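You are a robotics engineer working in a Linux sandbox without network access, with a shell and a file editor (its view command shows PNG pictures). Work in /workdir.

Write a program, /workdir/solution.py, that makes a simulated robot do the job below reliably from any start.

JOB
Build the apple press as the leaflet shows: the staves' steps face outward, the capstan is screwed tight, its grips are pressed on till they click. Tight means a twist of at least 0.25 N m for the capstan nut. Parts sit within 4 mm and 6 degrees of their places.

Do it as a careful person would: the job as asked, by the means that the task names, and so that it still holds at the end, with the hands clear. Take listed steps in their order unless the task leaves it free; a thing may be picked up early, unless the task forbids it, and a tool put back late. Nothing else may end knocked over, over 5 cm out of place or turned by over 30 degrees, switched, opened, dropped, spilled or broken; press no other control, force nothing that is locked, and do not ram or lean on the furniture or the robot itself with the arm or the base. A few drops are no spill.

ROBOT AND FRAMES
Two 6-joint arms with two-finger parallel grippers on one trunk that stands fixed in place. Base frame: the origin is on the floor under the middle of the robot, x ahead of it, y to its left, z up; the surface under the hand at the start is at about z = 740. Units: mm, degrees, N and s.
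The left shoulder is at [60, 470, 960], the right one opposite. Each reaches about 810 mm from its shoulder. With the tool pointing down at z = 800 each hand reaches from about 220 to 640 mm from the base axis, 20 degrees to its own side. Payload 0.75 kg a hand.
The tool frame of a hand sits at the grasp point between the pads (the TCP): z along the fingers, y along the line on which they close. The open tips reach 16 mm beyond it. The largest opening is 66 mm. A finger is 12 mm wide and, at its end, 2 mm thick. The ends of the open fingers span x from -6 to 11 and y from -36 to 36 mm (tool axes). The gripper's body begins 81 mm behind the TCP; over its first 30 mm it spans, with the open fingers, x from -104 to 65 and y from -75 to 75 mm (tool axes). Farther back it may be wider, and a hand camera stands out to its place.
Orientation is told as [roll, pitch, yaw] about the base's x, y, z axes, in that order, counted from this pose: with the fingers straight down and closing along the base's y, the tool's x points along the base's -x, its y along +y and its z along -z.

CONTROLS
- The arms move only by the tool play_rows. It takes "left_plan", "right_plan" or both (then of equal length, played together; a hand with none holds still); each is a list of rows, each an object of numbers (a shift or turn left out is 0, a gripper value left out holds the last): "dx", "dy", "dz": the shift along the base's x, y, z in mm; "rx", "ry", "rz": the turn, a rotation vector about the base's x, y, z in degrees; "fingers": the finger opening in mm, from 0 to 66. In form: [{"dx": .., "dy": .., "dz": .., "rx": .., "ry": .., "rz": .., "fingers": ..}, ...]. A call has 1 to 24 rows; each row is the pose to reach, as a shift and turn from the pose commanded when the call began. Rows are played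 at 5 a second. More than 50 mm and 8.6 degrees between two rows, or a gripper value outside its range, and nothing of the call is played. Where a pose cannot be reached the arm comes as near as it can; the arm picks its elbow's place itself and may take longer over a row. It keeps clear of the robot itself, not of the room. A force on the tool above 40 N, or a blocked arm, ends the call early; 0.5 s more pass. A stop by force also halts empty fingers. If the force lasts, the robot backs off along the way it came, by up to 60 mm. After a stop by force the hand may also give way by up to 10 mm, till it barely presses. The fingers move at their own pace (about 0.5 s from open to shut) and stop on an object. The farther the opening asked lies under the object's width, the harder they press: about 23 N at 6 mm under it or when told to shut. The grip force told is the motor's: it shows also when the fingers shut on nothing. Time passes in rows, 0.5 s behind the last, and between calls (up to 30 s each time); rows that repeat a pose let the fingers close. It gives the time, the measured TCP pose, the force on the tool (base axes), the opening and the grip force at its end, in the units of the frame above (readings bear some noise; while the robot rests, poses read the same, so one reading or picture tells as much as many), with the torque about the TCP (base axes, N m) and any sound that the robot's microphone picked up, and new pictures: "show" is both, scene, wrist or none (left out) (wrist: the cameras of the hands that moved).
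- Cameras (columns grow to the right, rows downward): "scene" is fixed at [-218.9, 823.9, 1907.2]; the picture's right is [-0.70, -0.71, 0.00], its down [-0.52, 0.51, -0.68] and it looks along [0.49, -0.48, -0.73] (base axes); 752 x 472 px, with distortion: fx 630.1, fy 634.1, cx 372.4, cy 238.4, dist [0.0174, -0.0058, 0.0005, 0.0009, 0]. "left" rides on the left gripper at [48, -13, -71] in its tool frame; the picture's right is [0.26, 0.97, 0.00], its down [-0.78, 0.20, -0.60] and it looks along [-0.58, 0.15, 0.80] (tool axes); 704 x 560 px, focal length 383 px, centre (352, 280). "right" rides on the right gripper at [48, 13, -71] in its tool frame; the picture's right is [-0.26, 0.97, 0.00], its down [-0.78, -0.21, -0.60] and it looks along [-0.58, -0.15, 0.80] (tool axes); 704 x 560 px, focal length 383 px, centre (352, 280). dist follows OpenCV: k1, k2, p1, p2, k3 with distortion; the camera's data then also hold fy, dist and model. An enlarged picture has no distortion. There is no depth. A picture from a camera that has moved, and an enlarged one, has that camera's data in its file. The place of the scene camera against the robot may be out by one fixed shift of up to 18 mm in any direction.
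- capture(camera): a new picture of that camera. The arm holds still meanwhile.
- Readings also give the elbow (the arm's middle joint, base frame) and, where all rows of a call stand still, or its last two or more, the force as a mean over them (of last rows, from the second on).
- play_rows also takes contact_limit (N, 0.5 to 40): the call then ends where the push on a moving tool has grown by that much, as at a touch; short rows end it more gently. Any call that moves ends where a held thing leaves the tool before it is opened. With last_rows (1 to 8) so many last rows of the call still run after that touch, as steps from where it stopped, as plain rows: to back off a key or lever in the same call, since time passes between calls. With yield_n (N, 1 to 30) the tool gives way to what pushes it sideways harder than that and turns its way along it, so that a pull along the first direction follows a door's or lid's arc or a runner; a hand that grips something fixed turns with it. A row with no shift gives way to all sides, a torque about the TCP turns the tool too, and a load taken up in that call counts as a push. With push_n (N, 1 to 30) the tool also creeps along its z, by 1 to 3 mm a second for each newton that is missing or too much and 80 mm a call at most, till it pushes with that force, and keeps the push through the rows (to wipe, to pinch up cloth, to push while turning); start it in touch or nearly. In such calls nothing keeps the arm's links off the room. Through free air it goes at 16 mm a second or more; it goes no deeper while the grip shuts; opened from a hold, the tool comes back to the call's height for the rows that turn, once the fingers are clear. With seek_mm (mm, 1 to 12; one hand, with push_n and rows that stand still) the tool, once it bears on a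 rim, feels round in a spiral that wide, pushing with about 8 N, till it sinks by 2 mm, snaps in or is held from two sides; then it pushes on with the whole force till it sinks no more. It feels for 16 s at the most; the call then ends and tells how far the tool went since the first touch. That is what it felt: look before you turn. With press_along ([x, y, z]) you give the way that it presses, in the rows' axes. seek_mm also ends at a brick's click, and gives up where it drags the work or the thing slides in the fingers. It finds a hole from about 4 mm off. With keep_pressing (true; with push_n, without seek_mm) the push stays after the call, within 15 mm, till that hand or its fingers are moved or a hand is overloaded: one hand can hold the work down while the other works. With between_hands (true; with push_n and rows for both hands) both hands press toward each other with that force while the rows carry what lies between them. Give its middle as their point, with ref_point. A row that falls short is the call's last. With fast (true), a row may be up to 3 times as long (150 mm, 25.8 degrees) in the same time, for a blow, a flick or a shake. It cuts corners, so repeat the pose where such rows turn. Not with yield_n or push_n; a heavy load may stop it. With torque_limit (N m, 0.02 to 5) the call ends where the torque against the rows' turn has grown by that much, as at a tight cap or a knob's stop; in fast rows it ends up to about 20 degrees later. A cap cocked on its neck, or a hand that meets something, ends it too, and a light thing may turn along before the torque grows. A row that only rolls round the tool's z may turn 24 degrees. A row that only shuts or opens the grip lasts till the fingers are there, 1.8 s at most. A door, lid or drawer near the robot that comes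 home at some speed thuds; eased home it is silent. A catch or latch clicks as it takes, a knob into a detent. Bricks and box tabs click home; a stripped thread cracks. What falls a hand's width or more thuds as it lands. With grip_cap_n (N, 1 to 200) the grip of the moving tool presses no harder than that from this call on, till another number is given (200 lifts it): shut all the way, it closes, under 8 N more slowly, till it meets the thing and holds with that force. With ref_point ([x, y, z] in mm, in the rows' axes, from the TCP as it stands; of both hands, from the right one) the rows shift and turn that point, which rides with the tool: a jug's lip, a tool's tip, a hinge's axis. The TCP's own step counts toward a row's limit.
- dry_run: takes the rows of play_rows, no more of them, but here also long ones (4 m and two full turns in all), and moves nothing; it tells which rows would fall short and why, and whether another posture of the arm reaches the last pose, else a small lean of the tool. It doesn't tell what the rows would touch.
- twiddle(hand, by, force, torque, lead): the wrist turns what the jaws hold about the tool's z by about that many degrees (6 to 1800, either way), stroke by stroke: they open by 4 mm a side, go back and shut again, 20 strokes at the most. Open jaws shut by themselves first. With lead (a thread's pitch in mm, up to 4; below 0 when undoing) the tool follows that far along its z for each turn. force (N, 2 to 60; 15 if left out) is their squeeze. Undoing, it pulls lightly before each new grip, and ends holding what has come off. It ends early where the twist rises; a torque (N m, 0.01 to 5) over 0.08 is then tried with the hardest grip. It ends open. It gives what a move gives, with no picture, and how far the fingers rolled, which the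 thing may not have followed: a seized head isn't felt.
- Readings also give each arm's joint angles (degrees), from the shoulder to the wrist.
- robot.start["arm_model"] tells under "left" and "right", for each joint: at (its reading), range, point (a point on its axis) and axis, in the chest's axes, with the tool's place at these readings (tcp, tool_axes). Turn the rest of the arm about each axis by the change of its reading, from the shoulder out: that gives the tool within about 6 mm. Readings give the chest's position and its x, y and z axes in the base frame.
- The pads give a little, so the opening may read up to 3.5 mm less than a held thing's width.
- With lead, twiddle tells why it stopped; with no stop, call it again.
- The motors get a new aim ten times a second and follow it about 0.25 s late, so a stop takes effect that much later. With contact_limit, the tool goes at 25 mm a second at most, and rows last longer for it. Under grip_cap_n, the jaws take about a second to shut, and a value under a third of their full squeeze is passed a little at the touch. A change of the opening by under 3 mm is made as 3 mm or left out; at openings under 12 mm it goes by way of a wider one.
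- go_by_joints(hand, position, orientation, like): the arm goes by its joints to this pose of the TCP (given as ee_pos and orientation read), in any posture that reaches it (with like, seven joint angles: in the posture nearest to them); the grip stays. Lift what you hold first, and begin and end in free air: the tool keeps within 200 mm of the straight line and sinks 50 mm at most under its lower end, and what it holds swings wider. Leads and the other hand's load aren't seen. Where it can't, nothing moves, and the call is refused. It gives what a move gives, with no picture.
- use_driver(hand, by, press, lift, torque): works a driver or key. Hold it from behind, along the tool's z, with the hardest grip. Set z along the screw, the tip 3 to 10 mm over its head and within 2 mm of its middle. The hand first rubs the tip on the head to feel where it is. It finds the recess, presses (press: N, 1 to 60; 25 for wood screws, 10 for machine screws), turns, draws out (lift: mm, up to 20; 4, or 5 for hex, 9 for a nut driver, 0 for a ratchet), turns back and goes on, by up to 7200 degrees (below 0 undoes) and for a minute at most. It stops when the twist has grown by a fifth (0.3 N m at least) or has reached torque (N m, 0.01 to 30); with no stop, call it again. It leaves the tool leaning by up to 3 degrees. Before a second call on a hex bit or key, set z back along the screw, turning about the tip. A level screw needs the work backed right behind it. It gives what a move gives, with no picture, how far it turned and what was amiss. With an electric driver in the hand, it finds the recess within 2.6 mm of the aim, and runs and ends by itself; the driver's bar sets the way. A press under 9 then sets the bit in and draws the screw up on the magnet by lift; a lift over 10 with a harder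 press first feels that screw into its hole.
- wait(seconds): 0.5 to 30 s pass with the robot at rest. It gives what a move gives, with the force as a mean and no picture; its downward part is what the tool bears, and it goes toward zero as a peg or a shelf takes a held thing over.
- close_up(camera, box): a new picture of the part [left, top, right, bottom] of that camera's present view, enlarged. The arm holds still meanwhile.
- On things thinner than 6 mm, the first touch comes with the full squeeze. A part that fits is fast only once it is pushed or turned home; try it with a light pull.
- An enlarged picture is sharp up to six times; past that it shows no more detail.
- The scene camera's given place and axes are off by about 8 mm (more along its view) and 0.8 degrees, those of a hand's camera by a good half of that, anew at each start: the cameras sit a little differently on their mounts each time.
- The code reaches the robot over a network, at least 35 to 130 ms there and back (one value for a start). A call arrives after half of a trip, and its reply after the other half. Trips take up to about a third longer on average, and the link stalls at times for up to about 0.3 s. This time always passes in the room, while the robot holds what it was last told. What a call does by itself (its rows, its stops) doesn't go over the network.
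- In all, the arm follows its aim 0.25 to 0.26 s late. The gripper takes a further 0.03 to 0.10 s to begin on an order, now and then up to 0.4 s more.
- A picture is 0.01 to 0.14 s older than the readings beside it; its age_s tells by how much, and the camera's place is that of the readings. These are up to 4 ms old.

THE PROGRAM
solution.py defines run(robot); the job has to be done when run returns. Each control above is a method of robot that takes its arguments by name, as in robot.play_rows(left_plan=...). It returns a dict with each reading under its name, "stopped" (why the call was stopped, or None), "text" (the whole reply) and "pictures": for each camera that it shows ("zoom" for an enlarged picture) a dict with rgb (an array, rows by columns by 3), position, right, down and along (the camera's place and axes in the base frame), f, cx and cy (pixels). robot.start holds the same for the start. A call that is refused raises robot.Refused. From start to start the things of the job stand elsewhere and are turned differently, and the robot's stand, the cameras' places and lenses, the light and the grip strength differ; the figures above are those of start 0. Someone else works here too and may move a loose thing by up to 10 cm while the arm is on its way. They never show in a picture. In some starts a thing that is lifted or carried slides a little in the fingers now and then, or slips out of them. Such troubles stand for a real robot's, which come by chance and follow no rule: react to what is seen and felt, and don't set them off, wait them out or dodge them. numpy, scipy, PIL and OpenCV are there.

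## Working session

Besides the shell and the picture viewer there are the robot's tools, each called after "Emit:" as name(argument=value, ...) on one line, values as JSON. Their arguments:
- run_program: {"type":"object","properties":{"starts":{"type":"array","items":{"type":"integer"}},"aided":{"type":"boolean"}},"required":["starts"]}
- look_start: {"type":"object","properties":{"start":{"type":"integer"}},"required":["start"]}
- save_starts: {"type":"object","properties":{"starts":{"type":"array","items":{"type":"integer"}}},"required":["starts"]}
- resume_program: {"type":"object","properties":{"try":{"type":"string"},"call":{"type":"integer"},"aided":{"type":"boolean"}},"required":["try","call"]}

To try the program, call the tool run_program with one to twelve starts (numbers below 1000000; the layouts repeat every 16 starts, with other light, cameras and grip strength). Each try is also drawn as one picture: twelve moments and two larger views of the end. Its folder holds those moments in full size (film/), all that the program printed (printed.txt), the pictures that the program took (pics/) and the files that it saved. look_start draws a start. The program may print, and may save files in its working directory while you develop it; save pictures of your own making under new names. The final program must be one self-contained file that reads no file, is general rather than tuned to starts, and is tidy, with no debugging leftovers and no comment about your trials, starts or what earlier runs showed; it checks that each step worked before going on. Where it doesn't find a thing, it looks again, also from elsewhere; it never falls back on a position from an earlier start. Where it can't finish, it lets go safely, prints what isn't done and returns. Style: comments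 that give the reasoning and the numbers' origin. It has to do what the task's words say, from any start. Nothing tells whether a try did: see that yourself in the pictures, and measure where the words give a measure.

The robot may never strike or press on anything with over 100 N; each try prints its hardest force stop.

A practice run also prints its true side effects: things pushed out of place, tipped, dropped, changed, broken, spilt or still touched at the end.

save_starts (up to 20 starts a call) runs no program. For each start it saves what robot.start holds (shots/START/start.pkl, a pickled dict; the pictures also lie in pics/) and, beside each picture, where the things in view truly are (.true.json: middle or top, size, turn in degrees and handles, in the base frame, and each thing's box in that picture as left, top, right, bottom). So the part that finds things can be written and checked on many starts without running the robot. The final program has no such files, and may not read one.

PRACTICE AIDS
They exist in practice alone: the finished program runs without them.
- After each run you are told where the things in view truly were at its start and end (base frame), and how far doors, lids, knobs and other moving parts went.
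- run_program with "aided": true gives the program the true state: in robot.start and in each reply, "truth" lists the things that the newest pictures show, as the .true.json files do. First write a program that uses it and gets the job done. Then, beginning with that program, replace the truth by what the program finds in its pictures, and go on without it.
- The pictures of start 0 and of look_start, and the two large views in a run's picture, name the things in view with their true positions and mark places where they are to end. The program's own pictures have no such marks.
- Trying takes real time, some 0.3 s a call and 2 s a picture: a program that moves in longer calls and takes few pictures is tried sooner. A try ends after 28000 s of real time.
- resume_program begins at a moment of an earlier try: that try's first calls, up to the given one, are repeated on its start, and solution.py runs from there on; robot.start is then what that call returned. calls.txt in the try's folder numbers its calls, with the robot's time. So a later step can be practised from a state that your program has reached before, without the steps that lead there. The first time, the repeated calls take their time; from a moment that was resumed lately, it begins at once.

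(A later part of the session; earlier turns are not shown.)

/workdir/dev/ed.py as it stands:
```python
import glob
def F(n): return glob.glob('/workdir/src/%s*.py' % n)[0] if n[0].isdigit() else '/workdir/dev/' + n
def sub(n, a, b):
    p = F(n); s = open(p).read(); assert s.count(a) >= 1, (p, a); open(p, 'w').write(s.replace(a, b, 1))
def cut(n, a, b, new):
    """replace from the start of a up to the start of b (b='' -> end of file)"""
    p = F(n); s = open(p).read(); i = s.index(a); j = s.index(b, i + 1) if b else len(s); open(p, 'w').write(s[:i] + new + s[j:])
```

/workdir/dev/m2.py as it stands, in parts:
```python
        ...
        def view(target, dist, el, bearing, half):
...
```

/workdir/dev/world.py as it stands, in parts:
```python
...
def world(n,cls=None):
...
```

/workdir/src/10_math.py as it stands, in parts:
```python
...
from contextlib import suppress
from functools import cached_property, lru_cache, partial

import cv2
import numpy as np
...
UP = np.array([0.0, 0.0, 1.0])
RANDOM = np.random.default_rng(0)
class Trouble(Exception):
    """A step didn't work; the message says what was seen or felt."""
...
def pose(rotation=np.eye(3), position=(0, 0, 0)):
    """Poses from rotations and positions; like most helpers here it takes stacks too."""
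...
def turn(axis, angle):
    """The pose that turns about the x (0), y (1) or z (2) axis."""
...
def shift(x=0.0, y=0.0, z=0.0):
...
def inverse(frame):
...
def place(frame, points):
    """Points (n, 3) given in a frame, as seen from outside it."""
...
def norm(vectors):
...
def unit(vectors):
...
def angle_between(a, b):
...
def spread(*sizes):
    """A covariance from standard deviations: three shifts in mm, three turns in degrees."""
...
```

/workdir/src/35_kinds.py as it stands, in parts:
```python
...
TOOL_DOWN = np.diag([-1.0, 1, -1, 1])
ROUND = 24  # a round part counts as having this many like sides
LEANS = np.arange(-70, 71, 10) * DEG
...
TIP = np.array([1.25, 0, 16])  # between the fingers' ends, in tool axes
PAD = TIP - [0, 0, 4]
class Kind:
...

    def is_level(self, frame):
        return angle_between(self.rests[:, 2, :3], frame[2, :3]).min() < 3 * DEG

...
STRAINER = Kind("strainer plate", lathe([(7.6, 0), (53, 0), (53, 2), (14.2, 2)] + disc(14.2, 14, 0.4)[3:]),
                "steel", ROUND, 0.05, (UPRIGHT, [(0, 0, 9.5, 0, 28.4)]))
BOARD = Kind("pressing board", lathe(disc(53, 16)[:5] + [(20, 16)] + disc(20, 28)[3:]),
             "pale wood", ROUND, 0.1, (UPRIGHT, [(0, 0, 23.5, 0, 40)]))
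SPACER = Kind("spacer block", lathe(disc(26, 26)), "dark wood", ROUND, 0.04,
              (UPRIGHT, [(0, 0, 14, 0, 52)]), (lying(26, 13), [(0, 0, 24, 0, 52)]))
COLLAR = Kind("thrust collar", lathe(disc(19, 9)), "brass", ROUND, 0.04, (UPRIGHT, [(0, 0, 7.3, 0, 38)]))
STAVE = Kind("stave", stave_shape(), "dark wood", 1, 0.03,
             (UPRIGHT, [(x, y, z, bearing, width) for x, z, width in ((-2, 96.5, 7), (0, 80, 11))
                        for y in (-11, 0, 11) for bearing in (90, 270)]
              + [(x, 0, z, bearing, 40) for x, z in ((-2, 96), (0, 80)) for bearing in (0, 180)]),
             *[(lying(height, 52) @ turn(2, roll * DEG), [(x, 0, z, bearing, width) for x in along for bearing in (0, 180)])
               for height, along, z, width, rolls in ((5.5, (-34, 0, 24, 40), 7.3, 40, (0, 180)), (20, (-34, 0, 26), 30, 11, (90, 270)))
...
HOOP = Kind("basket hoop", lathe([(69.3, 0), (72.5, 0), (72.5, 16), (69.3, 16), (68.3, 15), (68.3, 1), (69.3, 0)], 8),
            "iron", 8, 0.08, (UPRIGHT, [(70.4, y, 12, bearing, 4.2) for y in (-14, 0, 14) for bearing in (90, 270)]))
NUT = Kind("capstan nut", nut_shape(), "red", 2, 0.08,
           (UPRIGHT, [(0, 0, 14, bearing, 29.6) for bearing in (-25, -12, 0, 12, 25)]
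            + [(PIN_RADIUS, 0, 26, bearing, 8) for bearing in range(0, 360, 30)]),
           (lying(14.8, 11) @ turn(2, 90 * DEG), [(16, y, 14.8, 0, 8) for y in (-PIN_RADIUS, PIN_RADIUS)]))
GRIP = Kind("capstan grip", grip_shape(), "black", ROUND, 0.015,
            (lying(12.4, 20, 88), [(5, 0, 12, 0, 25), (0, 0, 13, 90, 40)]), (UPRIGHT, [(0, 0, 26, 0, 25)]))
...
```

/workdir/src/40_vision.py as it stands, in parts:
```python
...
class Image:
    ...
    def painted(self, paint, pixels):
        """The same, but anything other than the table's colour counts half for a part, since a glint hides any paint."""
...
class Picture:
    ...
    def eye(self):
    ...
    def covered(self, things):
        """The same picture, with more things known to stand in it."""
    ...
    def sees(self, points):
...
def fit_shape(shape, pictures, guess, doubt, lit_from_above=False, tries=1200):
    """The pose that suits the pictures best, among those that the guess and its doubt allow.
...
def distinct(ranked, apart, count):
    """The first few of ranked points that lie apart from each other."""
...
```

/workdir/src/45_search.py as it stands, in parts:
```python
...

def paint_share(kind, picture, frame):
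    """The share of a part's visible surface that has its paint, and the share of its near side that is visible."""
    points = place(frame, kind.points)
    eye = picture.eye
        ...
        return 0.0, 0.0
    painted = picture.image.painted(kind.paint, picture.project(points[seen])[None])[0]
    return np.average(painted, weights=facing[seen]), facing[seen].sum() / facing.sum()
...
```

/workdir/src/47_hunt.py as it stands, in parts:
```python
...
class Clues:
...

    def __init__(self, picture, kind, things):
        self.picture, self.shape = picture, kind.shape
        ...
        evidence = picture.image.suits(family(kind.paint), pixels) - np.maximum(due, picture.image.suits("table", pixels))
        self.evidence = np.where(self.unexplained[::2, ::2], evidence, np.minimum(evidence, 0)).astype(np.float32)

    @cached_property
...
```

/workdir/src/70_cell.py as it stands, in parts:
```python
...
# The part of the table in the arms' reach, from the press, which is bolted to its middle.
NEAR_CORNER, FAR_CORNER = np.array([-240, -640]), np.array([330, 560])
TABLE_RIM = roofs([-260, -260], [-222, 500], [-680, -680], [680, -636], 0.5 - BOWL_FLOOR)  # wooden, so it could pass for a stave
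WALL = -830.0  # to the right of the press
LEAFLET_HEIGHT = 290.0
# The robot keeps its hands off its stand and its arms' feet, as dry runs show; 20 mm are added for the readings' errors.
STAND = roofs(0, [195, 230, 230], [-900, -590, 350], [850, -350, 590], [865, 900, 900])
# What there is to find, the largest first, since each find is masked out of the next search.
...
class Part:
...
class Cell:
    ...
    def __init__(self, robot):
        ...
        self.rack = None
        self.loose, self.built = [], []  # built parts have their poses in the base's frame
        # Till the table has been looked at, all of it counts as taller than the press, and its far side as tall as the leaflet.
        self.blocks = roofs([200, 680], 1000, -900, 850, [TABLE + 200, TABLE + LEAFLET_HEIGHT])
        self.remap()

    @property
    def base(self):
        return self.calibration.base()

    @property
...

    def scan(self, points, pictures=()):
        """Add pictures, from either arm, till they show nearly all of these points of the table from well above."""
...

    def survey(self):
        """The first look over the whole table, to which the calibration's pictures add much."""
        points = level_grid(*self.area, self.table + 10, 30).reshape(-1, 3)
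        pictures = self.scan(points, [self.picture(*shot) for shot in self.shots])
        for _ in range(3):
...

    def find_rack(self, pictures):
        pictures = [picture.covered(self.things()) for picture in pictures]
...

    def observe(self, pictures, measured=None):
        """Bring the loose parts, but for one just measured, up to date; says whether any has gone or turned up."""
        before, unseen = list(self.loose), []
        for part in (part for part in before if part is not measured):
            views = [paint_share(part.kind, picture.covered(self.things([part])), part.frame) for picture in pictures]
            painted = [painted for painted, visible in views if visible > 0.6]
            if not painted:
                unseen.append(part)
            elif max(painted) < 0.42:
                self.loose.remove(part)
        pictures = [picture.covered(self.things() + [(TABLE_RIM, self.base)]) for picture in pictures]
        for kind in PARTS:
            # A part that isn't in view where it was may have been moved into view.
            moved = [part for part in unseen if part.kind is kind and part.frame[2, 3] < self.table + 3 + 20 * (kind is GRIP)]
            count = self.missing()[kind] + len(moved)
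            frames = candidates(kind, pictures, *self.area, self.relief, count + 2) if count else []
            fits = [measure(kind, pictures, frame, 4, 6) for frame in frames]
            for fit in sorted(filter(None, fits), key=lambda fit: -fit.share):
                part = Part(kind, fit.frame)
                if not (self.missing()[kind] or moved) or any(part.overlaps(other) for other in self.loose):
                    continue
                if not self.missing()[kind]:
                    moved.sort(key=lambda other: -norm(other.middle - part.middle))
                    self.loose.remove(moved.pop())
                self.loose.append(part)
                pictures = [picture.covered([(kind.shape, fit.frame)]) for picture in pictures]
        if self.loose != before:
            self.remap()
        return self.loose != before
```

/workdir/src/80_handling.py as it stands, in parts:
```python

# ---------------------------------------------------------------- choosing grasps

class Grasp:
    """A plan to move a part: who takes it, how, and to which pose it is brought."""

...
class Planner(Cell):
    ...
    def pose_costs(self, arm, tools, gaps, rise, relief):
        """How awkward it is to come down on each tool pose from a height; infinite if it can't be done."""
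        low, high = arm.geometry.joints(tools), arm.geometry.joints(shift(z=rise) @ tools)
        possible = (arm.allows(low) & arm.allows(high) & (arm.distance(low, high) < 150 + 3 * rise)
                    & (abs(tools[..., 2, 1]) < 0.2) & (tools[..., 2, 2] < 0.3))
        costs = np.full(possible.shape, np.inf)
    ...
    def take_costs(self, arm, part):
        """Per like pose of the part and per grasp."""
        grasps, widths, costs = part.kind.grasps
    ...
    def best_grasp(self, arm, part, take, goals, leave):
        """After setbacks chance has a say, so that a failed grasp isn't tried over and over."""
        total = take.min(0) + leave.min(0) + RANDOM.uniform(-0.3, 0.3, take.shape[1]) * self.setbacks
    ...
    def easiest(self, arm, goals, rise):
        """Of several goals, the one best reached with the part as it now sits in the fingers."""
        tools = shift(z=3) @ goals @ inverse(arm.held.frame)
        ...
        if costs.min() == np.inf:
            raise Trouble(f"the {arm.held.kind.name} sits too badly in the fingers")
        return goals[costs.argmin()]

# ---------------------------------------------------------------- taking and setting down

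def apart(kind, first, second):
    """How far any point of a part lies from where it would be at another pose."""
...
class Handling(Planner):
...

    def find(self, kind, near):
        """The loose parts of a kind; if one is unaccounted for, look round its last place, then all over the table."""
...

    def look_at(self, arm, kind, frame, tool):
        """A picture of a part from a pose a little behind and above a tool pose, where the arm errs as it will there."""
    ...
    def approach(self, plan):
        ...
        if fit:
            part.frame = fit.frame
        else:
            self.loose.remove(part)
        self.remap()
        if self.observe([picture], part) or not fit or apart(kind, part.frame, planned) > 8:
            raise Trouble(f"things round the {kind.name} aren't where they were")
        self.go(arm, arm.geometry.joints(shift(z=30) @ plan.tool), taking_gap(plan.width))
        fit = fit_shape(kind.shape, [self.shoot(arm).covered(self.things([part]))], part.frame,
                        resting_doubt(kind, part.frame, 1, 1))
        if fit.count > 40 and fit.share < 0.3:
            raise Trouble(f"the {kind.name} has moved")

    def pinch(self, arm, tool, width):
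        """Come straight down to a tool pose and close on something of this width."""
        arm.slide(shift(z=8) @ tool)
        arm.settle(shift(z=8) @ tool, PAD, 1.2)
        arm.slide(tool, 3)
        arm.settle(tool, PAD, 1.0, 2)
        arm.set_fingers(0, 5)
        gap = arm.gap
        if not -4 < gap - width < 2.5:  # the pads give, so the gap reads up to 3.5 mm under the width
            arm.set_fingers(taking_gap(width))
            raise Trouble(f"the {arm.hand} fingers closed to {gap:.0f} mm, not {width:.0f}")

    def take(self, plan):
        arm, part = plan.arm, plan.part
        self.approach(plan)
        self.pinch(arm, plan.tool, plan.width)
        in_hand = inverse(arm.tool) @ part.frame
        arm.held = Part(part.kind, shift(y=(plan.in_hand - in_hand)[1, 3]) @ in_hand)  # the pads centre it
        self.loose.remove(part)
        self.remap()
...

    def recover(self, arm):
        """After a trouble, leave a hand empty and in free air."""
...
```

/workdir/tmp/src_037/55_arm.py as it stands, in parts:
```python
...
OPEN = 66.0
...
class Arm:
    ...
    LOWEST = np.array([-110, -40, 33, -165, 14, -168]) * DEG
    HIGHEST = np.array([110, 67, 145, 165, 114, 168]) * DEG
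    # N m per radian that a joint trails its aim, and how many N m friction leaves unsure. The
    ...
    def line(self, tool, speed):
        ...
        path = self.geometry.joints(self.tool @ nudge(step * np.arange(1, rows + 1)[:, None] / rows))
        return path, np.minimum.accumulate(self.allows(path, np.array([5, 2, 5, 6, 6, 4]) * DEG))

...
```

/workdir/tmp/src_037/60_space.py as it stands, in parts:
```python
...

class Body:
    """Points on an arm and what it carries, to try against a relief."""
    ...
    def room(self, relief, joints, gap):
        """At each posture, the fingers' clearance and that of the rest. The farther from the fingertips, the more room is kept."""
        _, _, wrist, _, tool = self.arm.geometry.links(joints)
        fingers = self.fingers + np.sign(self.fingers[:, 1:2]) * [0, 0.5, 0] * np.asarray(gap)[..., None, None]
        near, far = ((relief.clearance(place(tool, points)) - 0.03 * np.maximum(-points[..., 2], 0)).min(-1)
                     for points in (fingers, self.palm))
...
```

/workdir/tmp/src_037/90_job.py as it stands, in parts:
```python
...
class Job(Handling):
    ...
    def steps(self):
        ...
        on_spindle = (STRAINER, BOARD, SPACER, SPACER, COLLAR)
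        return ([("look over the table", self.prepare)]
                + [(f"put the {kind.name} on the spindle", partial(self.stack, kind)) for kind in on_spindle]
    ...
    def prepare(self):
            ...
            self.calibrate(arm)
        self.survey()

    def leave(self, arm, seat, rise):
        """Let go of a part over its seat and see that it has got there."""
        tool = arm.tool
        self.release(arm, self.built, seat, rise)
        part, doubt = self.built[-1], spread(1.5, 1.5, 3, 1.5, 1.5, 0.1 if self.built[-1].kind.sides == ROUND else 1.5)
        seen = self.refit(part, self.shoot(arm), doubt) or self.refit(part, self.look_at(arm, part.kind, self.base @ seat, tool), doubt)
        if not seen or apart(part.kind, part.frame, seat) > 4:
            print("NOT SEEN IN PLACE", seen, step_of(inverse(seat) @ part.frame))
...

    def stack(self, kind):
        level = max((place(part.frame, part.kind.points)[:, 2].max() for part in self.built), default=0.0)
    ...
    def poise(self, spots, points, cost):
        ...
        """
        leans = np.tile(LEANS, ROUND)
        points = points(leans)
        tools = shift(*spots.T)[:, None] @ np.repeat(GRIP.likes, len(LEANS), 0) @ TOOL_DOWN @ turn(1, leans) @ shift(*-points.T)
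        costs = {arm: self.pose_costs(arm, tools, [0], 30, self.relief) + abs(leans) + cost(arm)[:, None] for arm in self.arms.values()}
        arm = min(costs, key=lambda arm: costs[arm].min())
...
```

View /workdir/tmp/m.png

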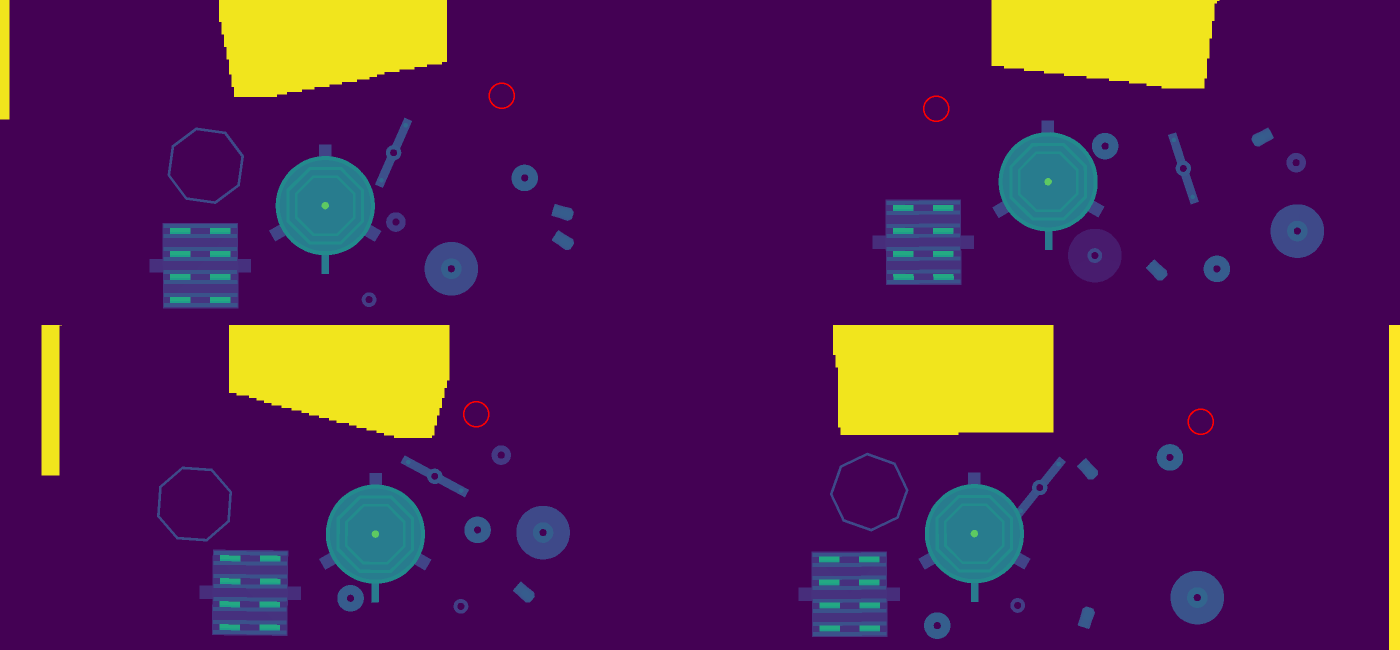

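```bash
cd /workdir/dev; cat > /tmp/e.py <<'E'
from ed import *
sub('47','def __init__(self, picture, kind, things):','def __init__(self, picture, kind, things, table_top):')
sub('47','''        self.evidence = np.where(self.unexplained[::2, ::2], evidence, np.minimum(evidence, 0)).astype(np.float32)
''','''        # The floor round the table has the colour of wood.
        counts = self.unexplained & ((owner > 0) | (render(picture, [table_top])[0] > 0))
        self.evidence = np.where(counts[::2, ::2], evidence, np.minimum(evidence, 0)).astype(np.float32)
''')
cut('70','NEAR_CORNER, FAR_CORNER','WALL =','''NEAR_CORNER, FAR_CORNER = np.array([-240, -640]), np.array([330, 560])
# The blue top, in tiles since a face that reaches behind a camera isn't drawn; and the wooden rim.
TABLE_TOP = sum((roofs(x, x + 70, np.arange(-636, 600, 79), np.arange(-557, 640, 79), -BOWL_FLOOR) for x in range(-152, 410, 70)),
                roofs(-222, -152, np.arange(-636, 600, 79), np.arange(-557, 640, 79), -BOWL_FLOOR))
TABLE_RIM = roofs([-260, -260], [-222, 500], [-680, -680], [680, -636], 0.5 - BOWL_FLOOR)
''')
cut('70','    def scan(self','    def survey','''    def best_view(self, targets, distances, elevations, worth):
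        """Go to the posture, of either arm, whose view is worth most for its way, and give the picture; None if none is worth anything."""
        choices = []
        for arm in self.arms.values():
            joints = self.free_postures(arm, vantage_points(arm, targets, distances, elevations), 100)
            eyes = (arm.geometry.tool(joints) @ self.calibration.mount(arm.hand))[:, :3, 3]
            cost = arm.distance(joints, arm.joints) / 2000 + 0.3 * (arm.hand in self.away)
            choices += [(value, arm, posture) for value, posture in zip(worth(arm, joints, eyes) / (1 + cost), joints)]
        value, arm, posture = max(choices, key=lambda choice: choice[0], default=(0, None, None))
        if value <= 0:
            return None
        self.go(arm, posture, OPEN)
        return self.shoot(arm)

    def scan(self, points, pictures):
        """Add to the pictures till they show nearly all of these points from well above."""
        relief = self.relief if self.rack is not None else Relief(self.table, self.things())
        wanted = points[:, 2] > relief.height(points)

        def well_seen(eyes):
            return (norm(eyes - points) < 560) & (unit(eyes - points)[..., 2] > 0.66)

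        def shown(picture):
            return picture.sees(points) & well_seen(picture.eye) & relief.shows(picture.eye, points)

        def worth(arm, joints, eyes):
            return (in_view(arm, joints, points, relief) & well_seen(eyes[:, None]) & wanted).sum(1) - len(points) / 200

        for picture in pictures:
            wanted &= ~shown(picture)
        for _ in range(24):
            picture = wanted.any() and self.best_view(points[wanted], (300, 480), (50, 90), worth)
            if not picture:
                break
            pictures.append(picture)
            wanted &= ~shown(picture)

    def surround(self, spot, pictures, count):
        """Pictures that show a spot from nearby and from different sides. Those lacking are taken, and added to the others."""
        points, chosen = spot + RANDOM.uniform(-25, 25, (20, 3)), []
        points[:, 2] = np.maximum(points[:, 2], self.relief.height(points) + 8)

        def value(seen, eyes):
            fresh = np.min([angle_between(eyes - spot, other.eye - spot) for other in chosen] + [np.full(eyes.shape[:-1], 0.8)], 0)
            return seen.mean(-1) * fresh / 0.8 * np.minimum(280 / norm(eyes - spot), 1)

        def worth(arm, joints, eyes):
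            return value(in_view(arm, joints, points, self.relief), eyes) - 0.1

        for _ in range(count):
            values = [value(picture.sees(points) & self.relief.shows(picture.eye, points), picture.eye) for picture in pictures]
            if max(values, default=0) > 0.5:
                chosen.append(pictures[np.argmax(values)])
            elif picture := self.best_view(spot, (230, 400), (45, 90), worth):
                pictures.append(picture)
                chosen.append(picture)
        return chosen

''')
cut('70','        pictures = self.scan(points, [self.picture','    def find_rack','''        pictures = [self.picture(*shot) for shot in self.shots]
        for _ in range(3):
            self.scan(points, pictures)
            self.find_rack(pictures)
            if self.rack is not None:
                self.relief = Relief(self.table, self.things())  # without the blocks that were only assumed
                self.observe(pictures)
                self.find_blocks(pictures)
                return
            pictures = []
        raise Trouble("the stave rack isn't to be seen")

''')
cut('70','    def observe(self','','''    def observe(self, pictures, measured=None):
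        """Bring the parts that lie flat on the table, but for one just measured, up to date; says whether any has gone or turned up."""
        before, unseen = list(self.loose), []
        for part in (part for part in before if part is not measured and part.kind is not STAVE):
            views = [paint_share(part.kind, picture.covered(self.things([part])), part.frame, "table") for picture in pictures]
            bare = [bare for bare, visible in views if visible > 0.6]
            if not bare:
                unseen.append(part)
            elif min(bare) > 0.45:
                self.lose(part)
        pictures = [picture.covered(self.things() + [(TABLE_RIM, self.base)]) for picture in pictures]
        for kind in (kind for kind in PARTS if kind is not STAVE):
            # A part that isn't in view where it was may have been moved into view.
            moved = [part for part in unseen if part.kind is kind]
            count = self.missing()[kind] + len(moved)
            frames = candidates(kind, pictures, *self.area, self.relief, count + 2) if count else []
            for fit in sorted(filter(None, (measure(kind, pictures, frame, 4, 6) for frame in frames)), key=lambda fit: -fit.share):
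                part = Part(kind, fit.frame)
                if fit.share < 0.56 or not (self.missing()[kind] or moved) or any(part.overlaps(other) for other in self.loose):
                    continue
                if not self.missing()[kind]:
                    moved.sort(key=lambda other: -norm(other.middle - part.middle))
                    self.loose.remove(moved.pop())
                self.loose.append(part)
                pictures = [picture.covered([(kind.shape, fit.frame)]) for picture in pictures]
        if self.loose != before:
            self.remap()
        return self.loose != before

    def lose(self, part):
        self.loose.remove(part)
        self.last_seen[part.kind] = part.middle
        self.remap()

    def clues(self, kind, pictures):
        return [Clues(picture, kind, self.things(), (TABLE_TOP, self.base)) for picture in pictures]

    def search(self, kind, reaches):
        """Look for a missing part, however it lies, in ever wider squares round its last place; says whether it was found."""
        near = self.last_seen.get(kind, self.base[:3, 3])
        near = np.r_[np.clip(near[:2], *self.area), min(near[2], self.relief.height(near, 8) + 10)]
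        pictures, tried = [], []
        self.surround(near, pictures, 3)
        for reach in reaches:
            low, high = np.clip([near[:2] - reach, near[:2] + reach], *self.area)
            points = level_grid(low, high, 0.0, 30).reshape(-1, 3)
            points[:, 2] = np.minimum(self.relief.height(points, 4) + 8, self.table + 200)
            self.scan(points, pictures)
            # Among things of its own paint a part may show nothing but its edges, so its last place is always tried.
            for spot in suspects(kind, self.clues(kind, pictures), self.relief, low, high, 3) + [near]:
                if all(norm((spot - other)[:2]) > 25 for other in tried):
                    tried.append(spot)
                    if self.pin_down(kind, spot, pictures):
                        return True
        return False

    def pin_down(self, kind, spot, pictures):
        """Find a part's pose near a spot. A doubtful find gets further pictures."""
        for count in (3, 5):
            clues = self.clues(kind, self.surround(spot, pictures, count))
            views = [clue.picture.covered(self.things()) for clue in clues]
            fits = [fit_any_way(kind, views, frame) for frame in hunt(kind, clues, self.relief, spot)] if len(clues) > 1 else []
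            merit, fit = max(((plausibility(kind, clues, self.relief, fit), fit) for fit in fits), key=lambda pair: pair[0], default=(0, None))
            if merit < 0.3:
                break
            part = Part(kind, fit.frame)
            if merit > 0.55 and norm(part.middle - spot) < 60 or merit > 0.45 and count > 3:
                self.loose.append(part)
                self.remap()
                return True
            spot = part.middle
        return False
''')
sub('70','        self.loose, self.built = [], []','        self.last_seen = {}  # per kind, where one of its parts went missing\n        self.loose, self.built = [], []')
cut('45','def paint_share','    points = place(frame, kind.points)','''def paint_share(kind, picture, frame, paint=None):
    """The share of a part's visible surface that has a paint, or its own, and the share of its near side that is visible."""
''')
sub('45','picture.image.painted(kind.paint, picture','picture.image.painted(paint or kind.paint, picture')
open(F('47'),'a').write('''

def plausibility(kind, clues, relief, fit):
    """A fit's share of edges found, less what speaks against it: wrong paint, cutting into things, or floating."""
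    points = place(fit.frame, kind.points - 1.0 * kind.normals)
    above = points[:, 2] - relief.height(points)
    return (fit.share * min(fit.count / 100, 1) + 0.3 * min(paint_evidence(clues, points).mean(), 0.2)
            - 2 * np.mean(above < -5) - 0.03 * max(relief.clearance(points).min() - 5, 0))
''')
sub('35','    def is_level(self','''    def astray(self, frame, places):
        """How far the part lies at its worst from each of some places; a round part's spin doesn't count."""
        marks = self.points if self.sides < ROUND else self.shape.middle + np.outer([-1, 1], UP) * self.shape.radius
        return norm(place(frame, marks) - place(places, marks)).max(-1)

    def is_level(self''')
sub('60','class Body:','''class Around:
    """The room round a part, which a height map would fill in under it."""

    def __init__(self, relief, part):
        self.relief, self.part = relief, part

    def clearance(self, points):
        local, shape = place(inverse(self.part.frame), points), self.part.kind.shape
        near, result = norm(local - shape.middle) < shape.radius + 8, self.relief.clearance(points)
        result[near] = np.minimum(result[near], self.part.kind.skin.query(local[near], distance_upper_bound=8)[0] - 2)
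        return result


class Body:''')
sub('60','''        _, _, wrist, _, tool = self.arm.geometry.links(joints)
        fingers = self.fingers + np.sign(self.fingers[:, 1:2]) * [0, 0.5, 0] * np.asarray(gap)[..., None, None]
''','''        gap = np.broadcast_to(gap, len(joints))
        if len(joints) > 300:  # in portions, to spare memory
            return np.hstack([self.room(relief, joints[k:k + 300], gap[k:k + 300]) for k in range(0, len(joints), 300)])
        _, _, wrist, _, tool = self.arm.geometry.links(joints)
        fingers = self.fingers + np.sign(self.fingers[:, 1:2]) * [0, 0.5, 0] * gap[:, None, None]
''')
sub('55','HIGHEST = np.array([110, 67,','HIGHEST = np.array([110, 69,')
sub('55','np.array([5, 2, 5, 6, 6, 4])','np.array([5, 1, 5, 6, 6, 4])')
E
./x /tmp/e.py
cat > ../src/75_planning.py <<'E'


# ---------------------------------------------------------------- choosing grasps

class Grasp:
    """A plan to move a part: who takes it, how, and to which pose it is brought."""

    def __init__(self, cost, arm, part, in_hand, width, goal):
        self.cost, self.arm, self.part, self.in_hand, self.width, self.goal = cost, arm, part, in_hand, width, goal
        self.final = True  # else the goal is a spot on the table, for a fresh grasp

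    @property
    def tool(self):
        return self.part.frame @ inverse(self.in_hand)


def taking_gap(width):
    return np.minimum(width + 16, OPEN)


def leaving_gap(width):
    return np.minimum(width + 8, OPEN)


def raised(tools, height):
    """Tool poses moved up as steeply as they can be without a finger sweeping through what lies between the two."""
    line = tools[..., :3, 1]
    return pose(position=height * unit(UP - line * line[..., 2:])) @ tools


def shut_hands():
    """Tool poses that have the fingers' ends at the origin, at every bearing and lean."""
    return (turn(2, np.arange(ROUND) * 2 * np.pi / ROUND)[:, None] @ TOOL_DOWN @ turn(1, LEANS)).reshape(-1, 4, 4) @ shift(*-TIP)


class Planner(Cell):
    """Last approaches are vertical wherever they can be, so that the height map need only be asked at their lowest pose."""

    setbacks = 0

    def pose_costs(self, arm, tools, gaps, rise, space, slants=(0, 0.2), heights=(0,)):
        """How awkward it is to come down on each tool pose from a height; infinite if it can't be done.

        Slants bound how far the fingers' closing line may be off level, as sines; room is checked at the given heights.
        """
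        costs = np.full(tools.shape[:-2], np.inf)
        slant = abs(tools[..., 2, 1])
        index = np.flatnonzero((slant >= slants[0]) & (slant < slants[1]) & (tools[..., 2, 2] < 0.3))
        tools = tools.reshape(-1, 4, 4)[index]
        low, high = arm.geometry.joints(tools), arm.geometry.joints(raised(tools, rise))
        total = np.where(arm.allows(low) & arm.allows(high) & (arm.distance(low, high) < 150 + 3 * rise),
                         np.maximum(arm.strain(low), arm.strain(high)) + 0.5 * (1 + tools[:, 2, 2]), np.inf)
        fingers, rest = np.full((2, len(index)), Relief.FAR)
        for height, gap in product(heights, gaps):
            left = (total < np.inf) & (fingers > 0.5) & (rest > 2)
            if left.any():
                room = self.bodies[arm.hand].room(space, arm.geometry.joints(raised(tools[left], height)),
                                                  np.broadcast_to(gap, costs.shape).ravel()[index[left]])
                fingers[left], rest[left] = np.minimum([fingers[left], rest[left]], room)
        costs.flat[index] = np.where((fingers > 0.5) & (rest > 2), total + 3 * np.exp(-fingers / 2.5) + 4 * np.exp(-rest / 5), np.inf)
        return costs

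    def take_costs(self, arm, part, relief, slanted=False):
        """Per like pose of the part and per grasp."""
        grasps, widths, extra = part.kind.grasps
        tools, gaps = part.frame @ part.kind.likes[:, None] @ grasps, [taking_gap(widths)]
        costs = self.pose_costs(arm, tools, gaps, 50, relief)
        if slanted:
            around = Around(self.relief_of(self.things([part])), part)
            costs = np.minimum(costs, 0.5 + 2 * abs(tools[..., 2, 1])
                               + self.pose_costs(arm, tools, gaps, 50, around, (0.05, 0.8), (0, 12, 25, 40)))
        return costs + extra

    def leave_costs(self, arm, kind, goals, rise, relief):
        """Per goal and per grasp."""
        grasps, widths, _ = kind.grasps
        return self.pose_costs(arm, goals[:, None] @ grasps, [leaving_gap(widths), widths], rise, relief)

    def best_grasp(self, arm, part, take, goals, leave):
        """After setbacks chance has a say, so that a failed grasp isn't tried over and over."""
        total = take.min(0) + leave.min(0) + RANDOM.uniform(-0.3, 0.3, take.shape[1]) * self.setbacks
        grasp, kind = total.argmin(), part.kind
        like = kind.likes[take[:, grasp].argmin()]
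        return Grasp(total[grasp], arm, part, inverse(like @ kind.grasps[0][grasp]), kind.grasps[1][grasp],
                     goals[leave[:, grasp].argmin()] @ inverse(like))

    def plan(self, parts, goals, rise):
        """The best way to bring one of these parts to one of the goals, or else to a spot from which it gets there; None if there is none.

        A part that has tumbled goes first, since it may lie against the others.
        """
        kind, arms = parts[0].kind, list(self.arms.values())
        leaves = {arm: self.leave_costs(arm, kind, goals, rise, self.relief) for arm in arms}
        for choice in [[part] for part in parts if not kind.is_level(part.frame)] + [parts]:
            takes = {(arm, part): self.take_costs(arm, part, self.relief, not kind.is_level(part.frame)) for arm in arms for part in choice}
            plan = cheapest(self.best_grasp(arm, part, take, goals, leaves[arm]) for (arm, part), take in takes.items())
            if plan is None or plan.cost > 4.5:
                plan = cheapest([plan, self.plan_relay(takes, leaves)])
            if plan:
                return plan
        return None

    def plan_relay(self, takes, leaves):
        """A move to a spot on the table, chosen for the cheapest chain of further grasps that ends at the goal."""
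        first, part = min(takes, key=lambda key: takes[key].min())
        kind, arms = part.kind, list(leaves)
        if takes[first, part].min() == np.inf:
            takes = {(arm, part): self.take_costs(arm, part, self.relief, True) for arm in arms}
        spots = self.free_spots(kind, first, min(arms, key=lambda arm: leaves[arm].min()))
        if not len(spots) or min(takes[arm, part].min() for arm in arms) == np.inf:
            return None
        goals = (spots[:, None] @ kind.likes).reshape(-1, 4, 4)
        there = {arm: self.leave_costs(arm, kind, goals, 50, self.relief) for arm in arms}
        per_spot = np.hstack([there[arm].reshape(len(spots), kind.sides, -1).min(1) for arm in arms])
        # Each further grasp is a further risk, priced at 2. A move that leads nowhere is still better than none.
        onward = np.minimum((per_spot + np.hstack([leaves[arm].min(0) for arm in arms])).min(1), 30) + 2
        hops = np.array([(per_spot + costs).min(1) for costs in per_spot]) + 2
        for _ in range(2):
            onward = np.minimum(onward, (hops + onward).min(1))
        plan = cheapest(self.best_grasp(arm, part, takes[arm, part], goals, there[arm] + onward.repeat(kind.sides)[:, None])
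                        for arm in arms)
        if plan:
            plan.final = False
        return plan

    def free_spots(self, kind, *arms):
        """Poses in easy reach of these arms in which a part can be laid down, in each of its ways and at a few yaws."""
        low, high = self.area
        radius = norm(place(kind.rests, kind.points)[..., :2]).max()
        spots = level_grid(low + radius + 15, high, self.table, 15).reshape(-1, 3)
        if kind is HOOP:  # too wide for the table between the press and the rack, but the emptied rack bears it
            spots = np.r_[spots, place(self.rack, level_grid([-20, -20], [21, 21], RACK_TOP, 20).reshape(-1, 3))]
        ring = np.linspace(0, radius + 5, 5)[:, None, None] * turn(2, np.arange(16) * np.pi / 8)[:, :3, 0]
        spots = spots[(self.relief.height(spots[:, None] + ring.reshape(-1, 3), 9) <= spots[:, 2:] + 0.5).all(1)]
        reach = np.max([abs(norm((spots - arm.geometry.shoulder)[:, :2]) - 420) for arm in arms], 0)
        rests = [rest for rest in kind.rests for _ in range(1 if kind.sides == ROUND and rest[2, 2] > 0.9 else 3)]
        return np.array([shift(*spot) @ turn(2, RANDOM.uniform(0, 2 * np.pi)) @ rest
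                         for spot in distinct(spots[np.argsort(reach)], 50, 6 if kind is STAVE else 12) for rest in rests]).reshape(-1, 4, 4)

    def easiest(self, arm, goals, rise):
        """Of several goals, the one best reached with the part as it now sits in the fingers."""
        tools = shift(z=3) @ goals @ inverse(arm.held.frame)
        costs = (self.pose_costs(arm, tools, [arm.gap, leaving_gap(arm.gap)], rise, self.relief)
                 + arm.distance(arm.geometry.joints(tools), arm.joints) / 300)
        if costs.min(initial=np.inf) == np.inf:
            raise Trouble(f"the {arm.held.kind.name} sits too badly in the fingers")
        return goals[costs.argmin()]

    def pushes(self, part):
        """Straight pushes along which a part is free to slide, the best first.

        Each is its cost, a frame at the part's back with x along the push, and its length.
        """
        points, others = place(part.frame, part.kind.points), self.relief_of(self.things([part]))
        low, high = self.area
        result = []
        for bearing, length in product(np.arange(16) * np.pi / 8, (35, 70, 110)):
            frame = shift(*part.middle[:2], points[:, 2].min()) @ turn(2, bearing)
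            swept = points + np.linspace(0, length, 12)[1:, None, None] * frame[:3, 0]
            if (swept[..., 2] + 2 > others.height(swept, 3)).all() and (swept[..., :2] > low + 25).all() and (swept[..., :2] < high).all():
                moved = Part(part.kind, shift(*length * frame[:3, 0]) @ part.frame)
                cost = min(self.take_costs(arm, moved, others).min() for arm in self.arms.values())
                local = place(inverse(frame), points)
                back = local[abs(local[:, 1]) < 22, 0].min()
                result.append((min(cost, 12) + length / 70 + RANDOM.uniform(0, 0.5), frame @ shift(back), length))
        return sorted(result, key=lambda push: push[0])[:16], others


def cheapest(plans):
    return min((plan for plan in plans if plan and plan.cost < np.inf), key=lambda plan: plan.cost, default=None)
E
cat > /tmp/e.py <<'E'
from ed import *
cut('80','\n\n# ---------------------------------------------------------------- choosing grasps','\n\n# ---------------------------------------------------------------- taking and','')
sub('10','from functools import cached_property, lru_cache, partial\n','from functools import cached_property, lru_cache, partial\nfrom itertools import product\n')
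cut('80','    def find(self','    def look_at','''    def find(self, kind):
        """The loose parts of a kind. One that is unaccounted for is looked for, all over the table if it has to be."""
        def known():
            return [part for part in self.loose if part.kind is kind]

        while self.missing()[kind] and kind in self.last_seen and self.search(kind, (110, 220)):
            pass
        for _ in range(2):
            if not known():
                self.search(kind, (110, 300, 1000))
        self.last_seen.pop(kind, None)
        if not known():
            raise Trouble(f"the {kind.name} isn't to be found")
        return known()

''')
cut('80','        if fit:\n            part.frame = fit.frame','    def take(self','''        if fit:
            part.frame = fit.frame
            self.remap()
        else:
            self.lose(part)
        if self.observe([picture], part) or not fit or apart(kind, part.frame, planned) > 8:
            raise Trouble(f"things round the {kind.name} aren't where they were")
        self.go(arm, arm.geometry.joints(raised(plan.tool, 30)), taking_gap(plan.width))
        fit = fit_shape(kind.shape, [self.shoot(arm).covered(self.things([part]))], part.frame,
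                        resting_doubt(kind, part.frame, 1, 1))
        if fit.count > 40 and fit.share < 0.3:
            raise Trouble(f"the {kind.name} has moved")

    def pinch(self, plan):
        """Come down to the grasp and close on the part. If it isn't as wide as it should be, it doesn't lie as was thought."""
        arm, tool = plan.arm, plan.tool
        try:
            arm.slide(raised(tool, 8))
            arm.settle(raised(tool, 8), PAD, 1.2)
            arm.slide(tool, 3)
            arm.settle(tool, PAD, 1.0, 2)
            arm.set_fingers(0, 5)
            if not -4.5 < arm.gap - plan.width < 2.5:  # the pads give, so the gap reads up to 3.5 mm under the width
                raise Trouble(f"the {arm.hand} fingers closed to {arm.gap:.0f} mm, not {plan.width:.0f}")
        except Trouble:
            self.lose(plan.part)
            arm.set_fingers(taking_gap(plan.width))
            arm.slide(raised(tool, 25), free=False)
            raise

''')
sub('80','self.pinch(arm, plan.tool, plan.width)','self.pinch(plan)')
sub('80','''        self.remap()
        arm.rise(35, 6)
''','''        self.remap()
        # Up till it is out of whatever it stood in or on.
        heights = np.arange(35, 140, 10)
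        clear = self.relief.clearance(place(shift(z=heights) @ part.frame, part.kind.points)).min(1) > 2
        arm.rise(heights[clear.argmax()], 6)
''')
cut('80','    def recover(self','','''    def put_aside(self, arm):
        spots = self.free_spots(arm.held.kind, arm)
        self.lay_down(arm, self.easiest(arm, (spots[:, None] @ arm.held.kind.likes).reshape(-1, 4, 4), 30))

    def lower_anyhow(self, arm):
        """Set the held part on a free spot as it hangs, when none of its ways of lying can be had."""
        kind, spots = arm.held.kind, self.free_spots(arm.held.kind, arm)
        hanging = turn(2, np.arange(8) * np.pi / 4)[:, None] @ turn(1, LEANS[::2]) @ TOOL_DOWN @ arm.held.frame
        hanging = pose(hanging[..., :3, :3]).reshape(-1, 4, 4) @ shift(*-kind.shape.middle)
        hanging = shift(z=-place(hanging, kind.points)[..., 2].min(1)) @ hanging
        goals = (pose(position=np.c_[spots[::len(spots) // 6 + 1, :2, 3], np.full(len(spots), self.table)[::len(spots) // 6 + 1]])[:, None]
                 @ hanging).reshape(-1, 4, 4)
        self.lay_down(arm, self.easiest(arm, goals, 30))
        self.lose(self.loose[-1])

    def recover(self):
        """After a trouble, leave the hands empty and in free air."""
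        self.setbacks += 1
        for arm in (arm for arm in self.arms.values() if arm.hand not in self.away):
            for way in (self.put_aside, self.put_aside, self.lower_anyhow, self.lower_anyhow):
                try:
                    if arm.held:
                        arm.set_fingers(0)
                        if arm.gap < 1:
                            self.last_seen[arm.held.kind] = place(arm.tool @ arm.held.frame, arm.held.kind.shape.middle[None])[0]
                            arm.held = None
                    arm.rise(50 * (arm.held is None or self.relief.clearance(place(arm.tool @ arm.held.frame, arm.held.kind.points)).min() < 15))
                    if arm.held:
                        way(arm)
                    break
                except Trouble as trouble:
                    print(trouble)
            if arm.held:
                raise Trouble(f"the {arm.held.kind.name} can't be set down")

    def shove(self, part):
        """Push a part that no grasp can get at: with a shut hand, or with a stave, which reaches farther and keeps the hand high."""
        pushes, others = self.pushes(part)
        staves = [other for other in self.loose if other.kind is STAVE and other is not part and other.frame[2, 2] > 0.99]
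        takes = {(arm, stave): self.take_costs(arm, stave, self.relief) for arm in self.arms.values() for stave in staves}
        choices = []
        for (cost, frame, length), arm in product(pushes, self.arms.values()):
            # The pusher comes down 9 mm behind the part and runs 4 mm over the table.
            start, travel = frame @ shift(-15, 0, 4), shift(*(length + 9) * frame[:3, 0])
            tools = start @ shift(z=3) @ shut_hands()
            costs = self.pose_costs(arm, tools, [0], 40, self.relief) + self.pose_costs(arm, travel @ tools, [0], 40, others)
            choices.append((cost + costs.min(), arm, None, tools[costs.argmin()], travel))
            goals = start @ turn(2, np.array([0, np.pi]))
            if staves and min(self.relief.clearance(place(start, STAVE.points)).min(), others.clearance(place(travel @ start, STAVE.points)).min()) > 2:
                leave = self.leave_costs(arm, STAVE, goals, 50, self.relief) + self.leave_costs(arm, STAVE, travel @ goals, 50, others)
                plan = cheapest(self.best_grasp(arm, stave, takes[arm, stave], goals, leave) for stave in staves)
                choices += [(cost + plan.cost + 3, arm, plan, None, travel)] if plan else []
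        cost, arm, plan, tool, travel = min(choices, key=lambda choice: choice[0], default=[np.inf] * 5)
        if cost == np.inf:
            raise Trouble(f"no hand can get at the {part.kind.name}")
        if plan:
            self.take(plan)
            self.go(arm, arm.geometry.joints(shift(z=45) @ plan.goal @ inverse(arm.held.frame)))
            self.check_hold(arm)
            tool = plan.goal @ inverse(arm.held.frame)
        else:
            self.go(arm, arm.geometry.joints(shift(z=40) @ tool), 0)
        arm.slide(tool, 5)
        arm.settle(tool, TIP, 2.0, 2)
        part.frame = travel @ part.frame
        self.lose(part)
        arm.slide(travel @ tool, 4, free=False)
        arm.slide(shift(*-8 * unit(travel[:3, 3])) @ arm.tool, 4, free=False)
        arm.rise(45)
        if plan:
            self.put_aside(arm)

    def persist(self, attempt, failure):
        """Repeat an attempt till it gives something, clearing up after each trouble."""
        self.setbacks = 0
        for _ in range(16):
            try:
                if result := attempt():
                    return result
            except Trouble as trouble:
                print(trouble)
                self.recover()
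        raise Trouble(failure)

    def bring(self, kind, seats, entry, rest, finish, support=None):
        """Take a part of a kind to one of its seats, and finish it there."""
        def attempt():
            parts, goals = self.find(kind), self.base @ (np.eye(4) if support is None else support.frame) @ seats
            for part in parts:
                if kind.astray(part.frame, goals).min() < 4:  # it fell into its place
                    self.loose.remove(part)
                    self.built.append(Part(kind, inverse(self.base) @ goals[apart(kind, part.frame, goals).argmin()]))
                    return True
            plan = self.plan(parts, shift(z=rest) @ goals, entry - rest + 18)
            if plan is None:
                return self.shove(parts[RANDOM.integers(len(parts))])
            self.take(plan)
            if not plan.final:
                return self.lay_down(plan.arm, plan.goal)
            finish(plan.arm, self.insert(plan, seats, entry, rest, support))
            return True

        self.persist(attempt, f"the {kind.name} couldn't be put in its place")

    def bring_forward(self, kind, coming):
        """Move the parts of a kind that the press would shut in, once the coming parts stand on it."""
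        def attempt():
            for part in self.find(kind):
                later = self.relief_of(self.things([other for other in self.loose if other is not part]) + coming)
                if min(self.take_costs(arm, part, later).min() for arm in self.arms.values()) > 4.5:
                    takes = {(arm, part): self.take_costs(arm, part, self.relief) for arm in self.arms.values()}
                    plan = self.plan_relay(takes, {arm: np.zeros((1, len(kind.grasps[1]))) for arm in self.arms.values()})
                    if plan is None:
                        return self.shove(part)
                    self.take(plan)
                    return self.lay_down(plan.arm, plan.goal)
            return True

        self.persist(attempt, f"the {kind.name} couldn't be brought within reach")
''')
sub('90','        self.survey()\n','''        self.survey()

    def bring_within_reach(self):
        """Parts behind the press can be got at only while it is low."""
        stack = [(BOARD.shape, self.base @ shift(z=14)), (SPACER.shape, self.base @ shift(z=68))]
        basket = stack + [(STAVE.shape, self.base @ slot) for slot in SLOTS]
        for kind in (STRAINER, BOARD, SPACER, COLLAR, HOOP, NUT, GRIP):
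            self.bring_forward(kind, basket if kind in (HOOP, NUT, GRIP) else stack)
''')
sub('90','[("look over the table", self.prepare)]','[("look over the table", self.prepare), ("bring the parts within reach", self.bring_within_reach)]')
cut('90','        part, doubt = self.built[-1], spread','    def stack(self','''        part = self.built[-1]
        doubt = spread(1.5, 1.5, 3, 1.5, 1.5, 0.1 if part.kind.sides == ROUND else 1.5)
        seen = self.refit(part, self.shoot(arm), doubt) or self.refit(part, self.look_at(arm, part.kind, self.base @ seat, tool), doubt)
        astray, part.frame = part.kind.astray(part.frame, seat), seat
        if not seen or astray > 4:
            self.built.remove(part)
            self.last_seen[part.kind] = place(self.base, part.middle[None])[0]
        self.remap()
        if part not in self.built:
            raise Trouble(f"the {part.kind.name} isn't seen in its place")

''')
cut('90','        leans = np.tile(LEANS, ROUND)','        costs = {arm: self.pose_costs(arm, tools, [0], 30','''        leans = np.tile(LEANS, ROUND)
        points = points(leans)
        tools = shift(*spots.T)[:, None] @ shut_hands() @ shift(*(TIP - points).T)
''')
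E
./x /tmp/e.py
cat > /workdir/dev/p2.py <<'E'
from world import *
import sys
class Dry(Job):
    def take(s,plan):
        s.arm=plan.arm; plan.arm.held=Part(plan.part.kind,plan.in_hand); s.loose.remove(plan.part); s.remap()
        s.log.append('%s%s%.1f'%(plan.part.kind.name.split()[-1][:3],plan.arm.hand[0].upper(),plan.cost))
    def lay_down(s,arm,spot): s.loose.append(Part(arm.held.kind,spot)); arm.held=None; s.remap(); s.log[-1]+='>%d,%d'%tuple(spot[:2,3])
    def insert(s,plan,seats,entry,rest,support=None):
        g=(np.eye(4) if support is None else support.frame)@seats
        return g[apart(plan.part.kind,s.base@g,plan.goal).argmin()]
    def leave(s,arm,seat,rise): s.built.append(Part(arm.held.kind,seat)); arm.held=None; s.remap()
    def go(s,*a): pass
    def check_hold(s,*a): pass
    def lose(s,part): s.log.append('SHOVE>%d,%d'%tuple(part.middle[:2])); s.remap()
    def find(s,kind): return [p for p in s.loose if p.kind is kind]
    def recover(s): raise Trouble('stop')
    def screw_down(s): s.built[-1].frame=shift(z=NUT_SEAT)@turn(2,RANDOM.uniform(0,6)); s.remap()
    def press(s,*a): s.heard.add('snap')
    def poise(s,*a):
        try: Job.poise(s,*a)
        except Trouble as t: s.log.append('POISE FAIL')
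        raise Trouble('end')
for m in ('slide','settle','rise'): setattr(Arm,m,lambda *a,**k:None)
if __name__=='__main__':
  for n in map(int,sys.argv[1:]):
    c=world(n,Dry); c.log=[]; t=time.time()
    if len([p for p in c.loose if p.kind is GRIP])<2: c.loose.append(Part(GRIP,c.free_spots(GRIP,c.arms['right'])[0])); c.remap()
    try:
        for name,f in c.steps()[1:]: f()
    except Trouble as e: c.log.append('' if str(e)=='end' else 'FAIL '+name)
    print(n,'%.0fs'%(time.time()-t),' '.join(c.log),flush=True)
E
(./x p2.py 9 0 1 2 3 4 5 6 > /tmp/o1 2>&1 &  ./x p2.py 11 7 8 10 12 13 14 15 > /tmp/o2 2>&1; wait; cat /tmp/o1 /tmp/o2)
```

```text
9 18s staL2.7 SHOVE>639,10>486,621 plaL2.1 boaL3.1 bloL0.9 bloR3.4>338,-6 bloL0.7 colL3.4 staL1.1 staL1.2 staL0.7 staL0.7 staL0.7 staL0.9 staL1.2 staL1.3 hooL2.9 nutR4.7>383,-6 nutL0.8 griR3.5 griR4.3>352,3 griL1.7 
0 12s plaL2.3 boaL3.0 bloL0.7 bloR3.3>288,3 bloL0.7 colL6.5 staL1.7 staL0.9 staL0.7 staL0.7 staL1.0 staL1.3 staL2.3 staL1.9 hooL2.6 nutR2.1 griL1.4 griR1.6 
1 16s plaR2.5 boaR2.3 bloL1.1 bloR1.4 colR3.9 staL1.3 staL3.7>316,-98 staR1.1 staL0.8 staL0.7 staL1.5 staL0.9 staL1.8 staL2.0 hooL2.8 nutR1.2 griR1.3 griR4.4>270,-12 griL1.2 
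2 12s plaL2.1 boaR2.2 bloL1.0 bloR1.2 colR2.7 staL1.3 staL3.9>316,-38 staR1.4 staL0.8 staL0.7 staL1.5 staL0.9 staL1.8 staL2.0 hooL2.8 nutR1.3 griR1.2 griR2.1 
3 10s plaL2.1 boaL2.6 bloL0.8 bloR3.3>288,-56 bloL1.0 colL1.9 staL1.7 staL0.9 staL0.7 staL0.7 staL1.0 staL1.3 staL2.3 staL1.9 hooL2.6 nutR1.7 griR1.7 griR3.0 
4 11s plaL2.3 boaR2.2 bloR1.1 bloR1.6 colR2.7 staL1.3 staL3.6>316,-38 staR1.3 staL0.8 staL0.7 staL1.5 staL0.9 staL1.8 staL2.0 hooL2.8 nutR2.0 griR1.1 griR1.9 
5 64s plaR2.4 boaR2.1 bloR1.6 bloR1.8 colR2.7 staL7.2>366,436 staL4.6 staL1.3 staL3.8>366,-88 staR1.1 staL1.0 staL3.7>366,-88 staR0.9 staL1.1 staL2.3 staL1.9 hooL32.9>395,230 hooL32.7>478,443 hooL32.6>395,230 hooL32.7>583,383 hooL32.6>395,230 hooL32.7>478,443 hooL32.6>395,230 hooL32.7>478,443 hooL32.6>395,230 hooL32.7>583,383 hooL32.6>395,230 hooL32.7>478,443 hooL32.6>395,230 hooL32.7>583,383 hooL32.6>395,230 hooL32.7>478,443 FAIL put the hoop on the staves
no hand can get at the capstan grip
6 1s FAIL bring the parts within reach
11 13s staL3.6 SHOVE>592,-61>511,551 plaR4.7 boaR3.0 bloL0.8 bloL1.1 SHOVE>519,-31 colR3.8 staL1.4 staL1.0 staL0.7 staL0.6 staL0.8 staL1.6 staL1.4 staL2.3 hooL3.1 nutR1.7 griR1.3 griR2.6 
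7 14s plaL2.0 boaR4.3 bloL0.9 bloR3.6>288,3 bloL0.8 colR7.4>309,39 colL1.9 staL1.7 staL0.9 staL0.7 staL0.7 staL1.0 staL1.3 staL2.3 staL1.9 hooL2.6 nutR4.2 griR1.4 griR4.9>328,-59 griL1.7 
8 25s staR3.6 SHOVE>624,-208>531,-383 plaR2.1 boaR1.9 bloR1.0 bloR1.0 colR2.4 staR1.4 staL4.7>399,-228 staR1.3 staR2.1 staR4.9>411,-278 staR0.8 staL4.9>366,-188 staR1.2 staL1.4 staR1.4 staL2.7 hooL8.4>395,130 hooR5.9>433,-316 hooR2.9 nutR0.9 griR1.1 griR4.0>485,-401 griR1.1 
10 14s plaL2.0 boaR4.3 bloL1.6 bloR3.3>288,3 bloL0.9 colR8.3>309,39 colL1.9 staL1.7 staL0.9 staL0.7 staL0.7 staL1.0 staL1.3 staL2.3 staL1.9 hooL2.6 nutR1.5 griR1.3 griR3.8>312,-66 griL1.2 
12 10s plaL2.3 boaR2.5 bloR1.5 bloL1.6 colR3.0 staL3.1 staL4.3>366,-38 staR1.4 staL0.9 staL0.8 staL1.7 staL1.8 staL1.2 staL1.6 hooL4.1 nutR1.4 griR1.2 griR2.0 
no hand can get at the capstan grip
13 1s FAIL bring the parts within reach
14 15s plaL2.0 boaR4.3 bloR3.3>288,3 bloL0.7 bloR3.6>288,3 bloL0.9 colL5.1 staL1.7 staL0.9 staL0.7 staL0.7 staL1.0 staL1.3 staL2.3 staL1.9 hooL2.6 nutR1.8 griR1.3 griR6.7>282,-2 griL0.8 
15 10s plaL2.2 boaL2.3 bloR4.1 bloR4.4 colR6.2 staL1.9 staL1.9 staL0.7 staL0.8 staL0.8 staL0.8 staL1.4 staL1.6 hooL3.0 nutR1.6 griR1.3 griR3.6>332,-7 griL1.1 
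```

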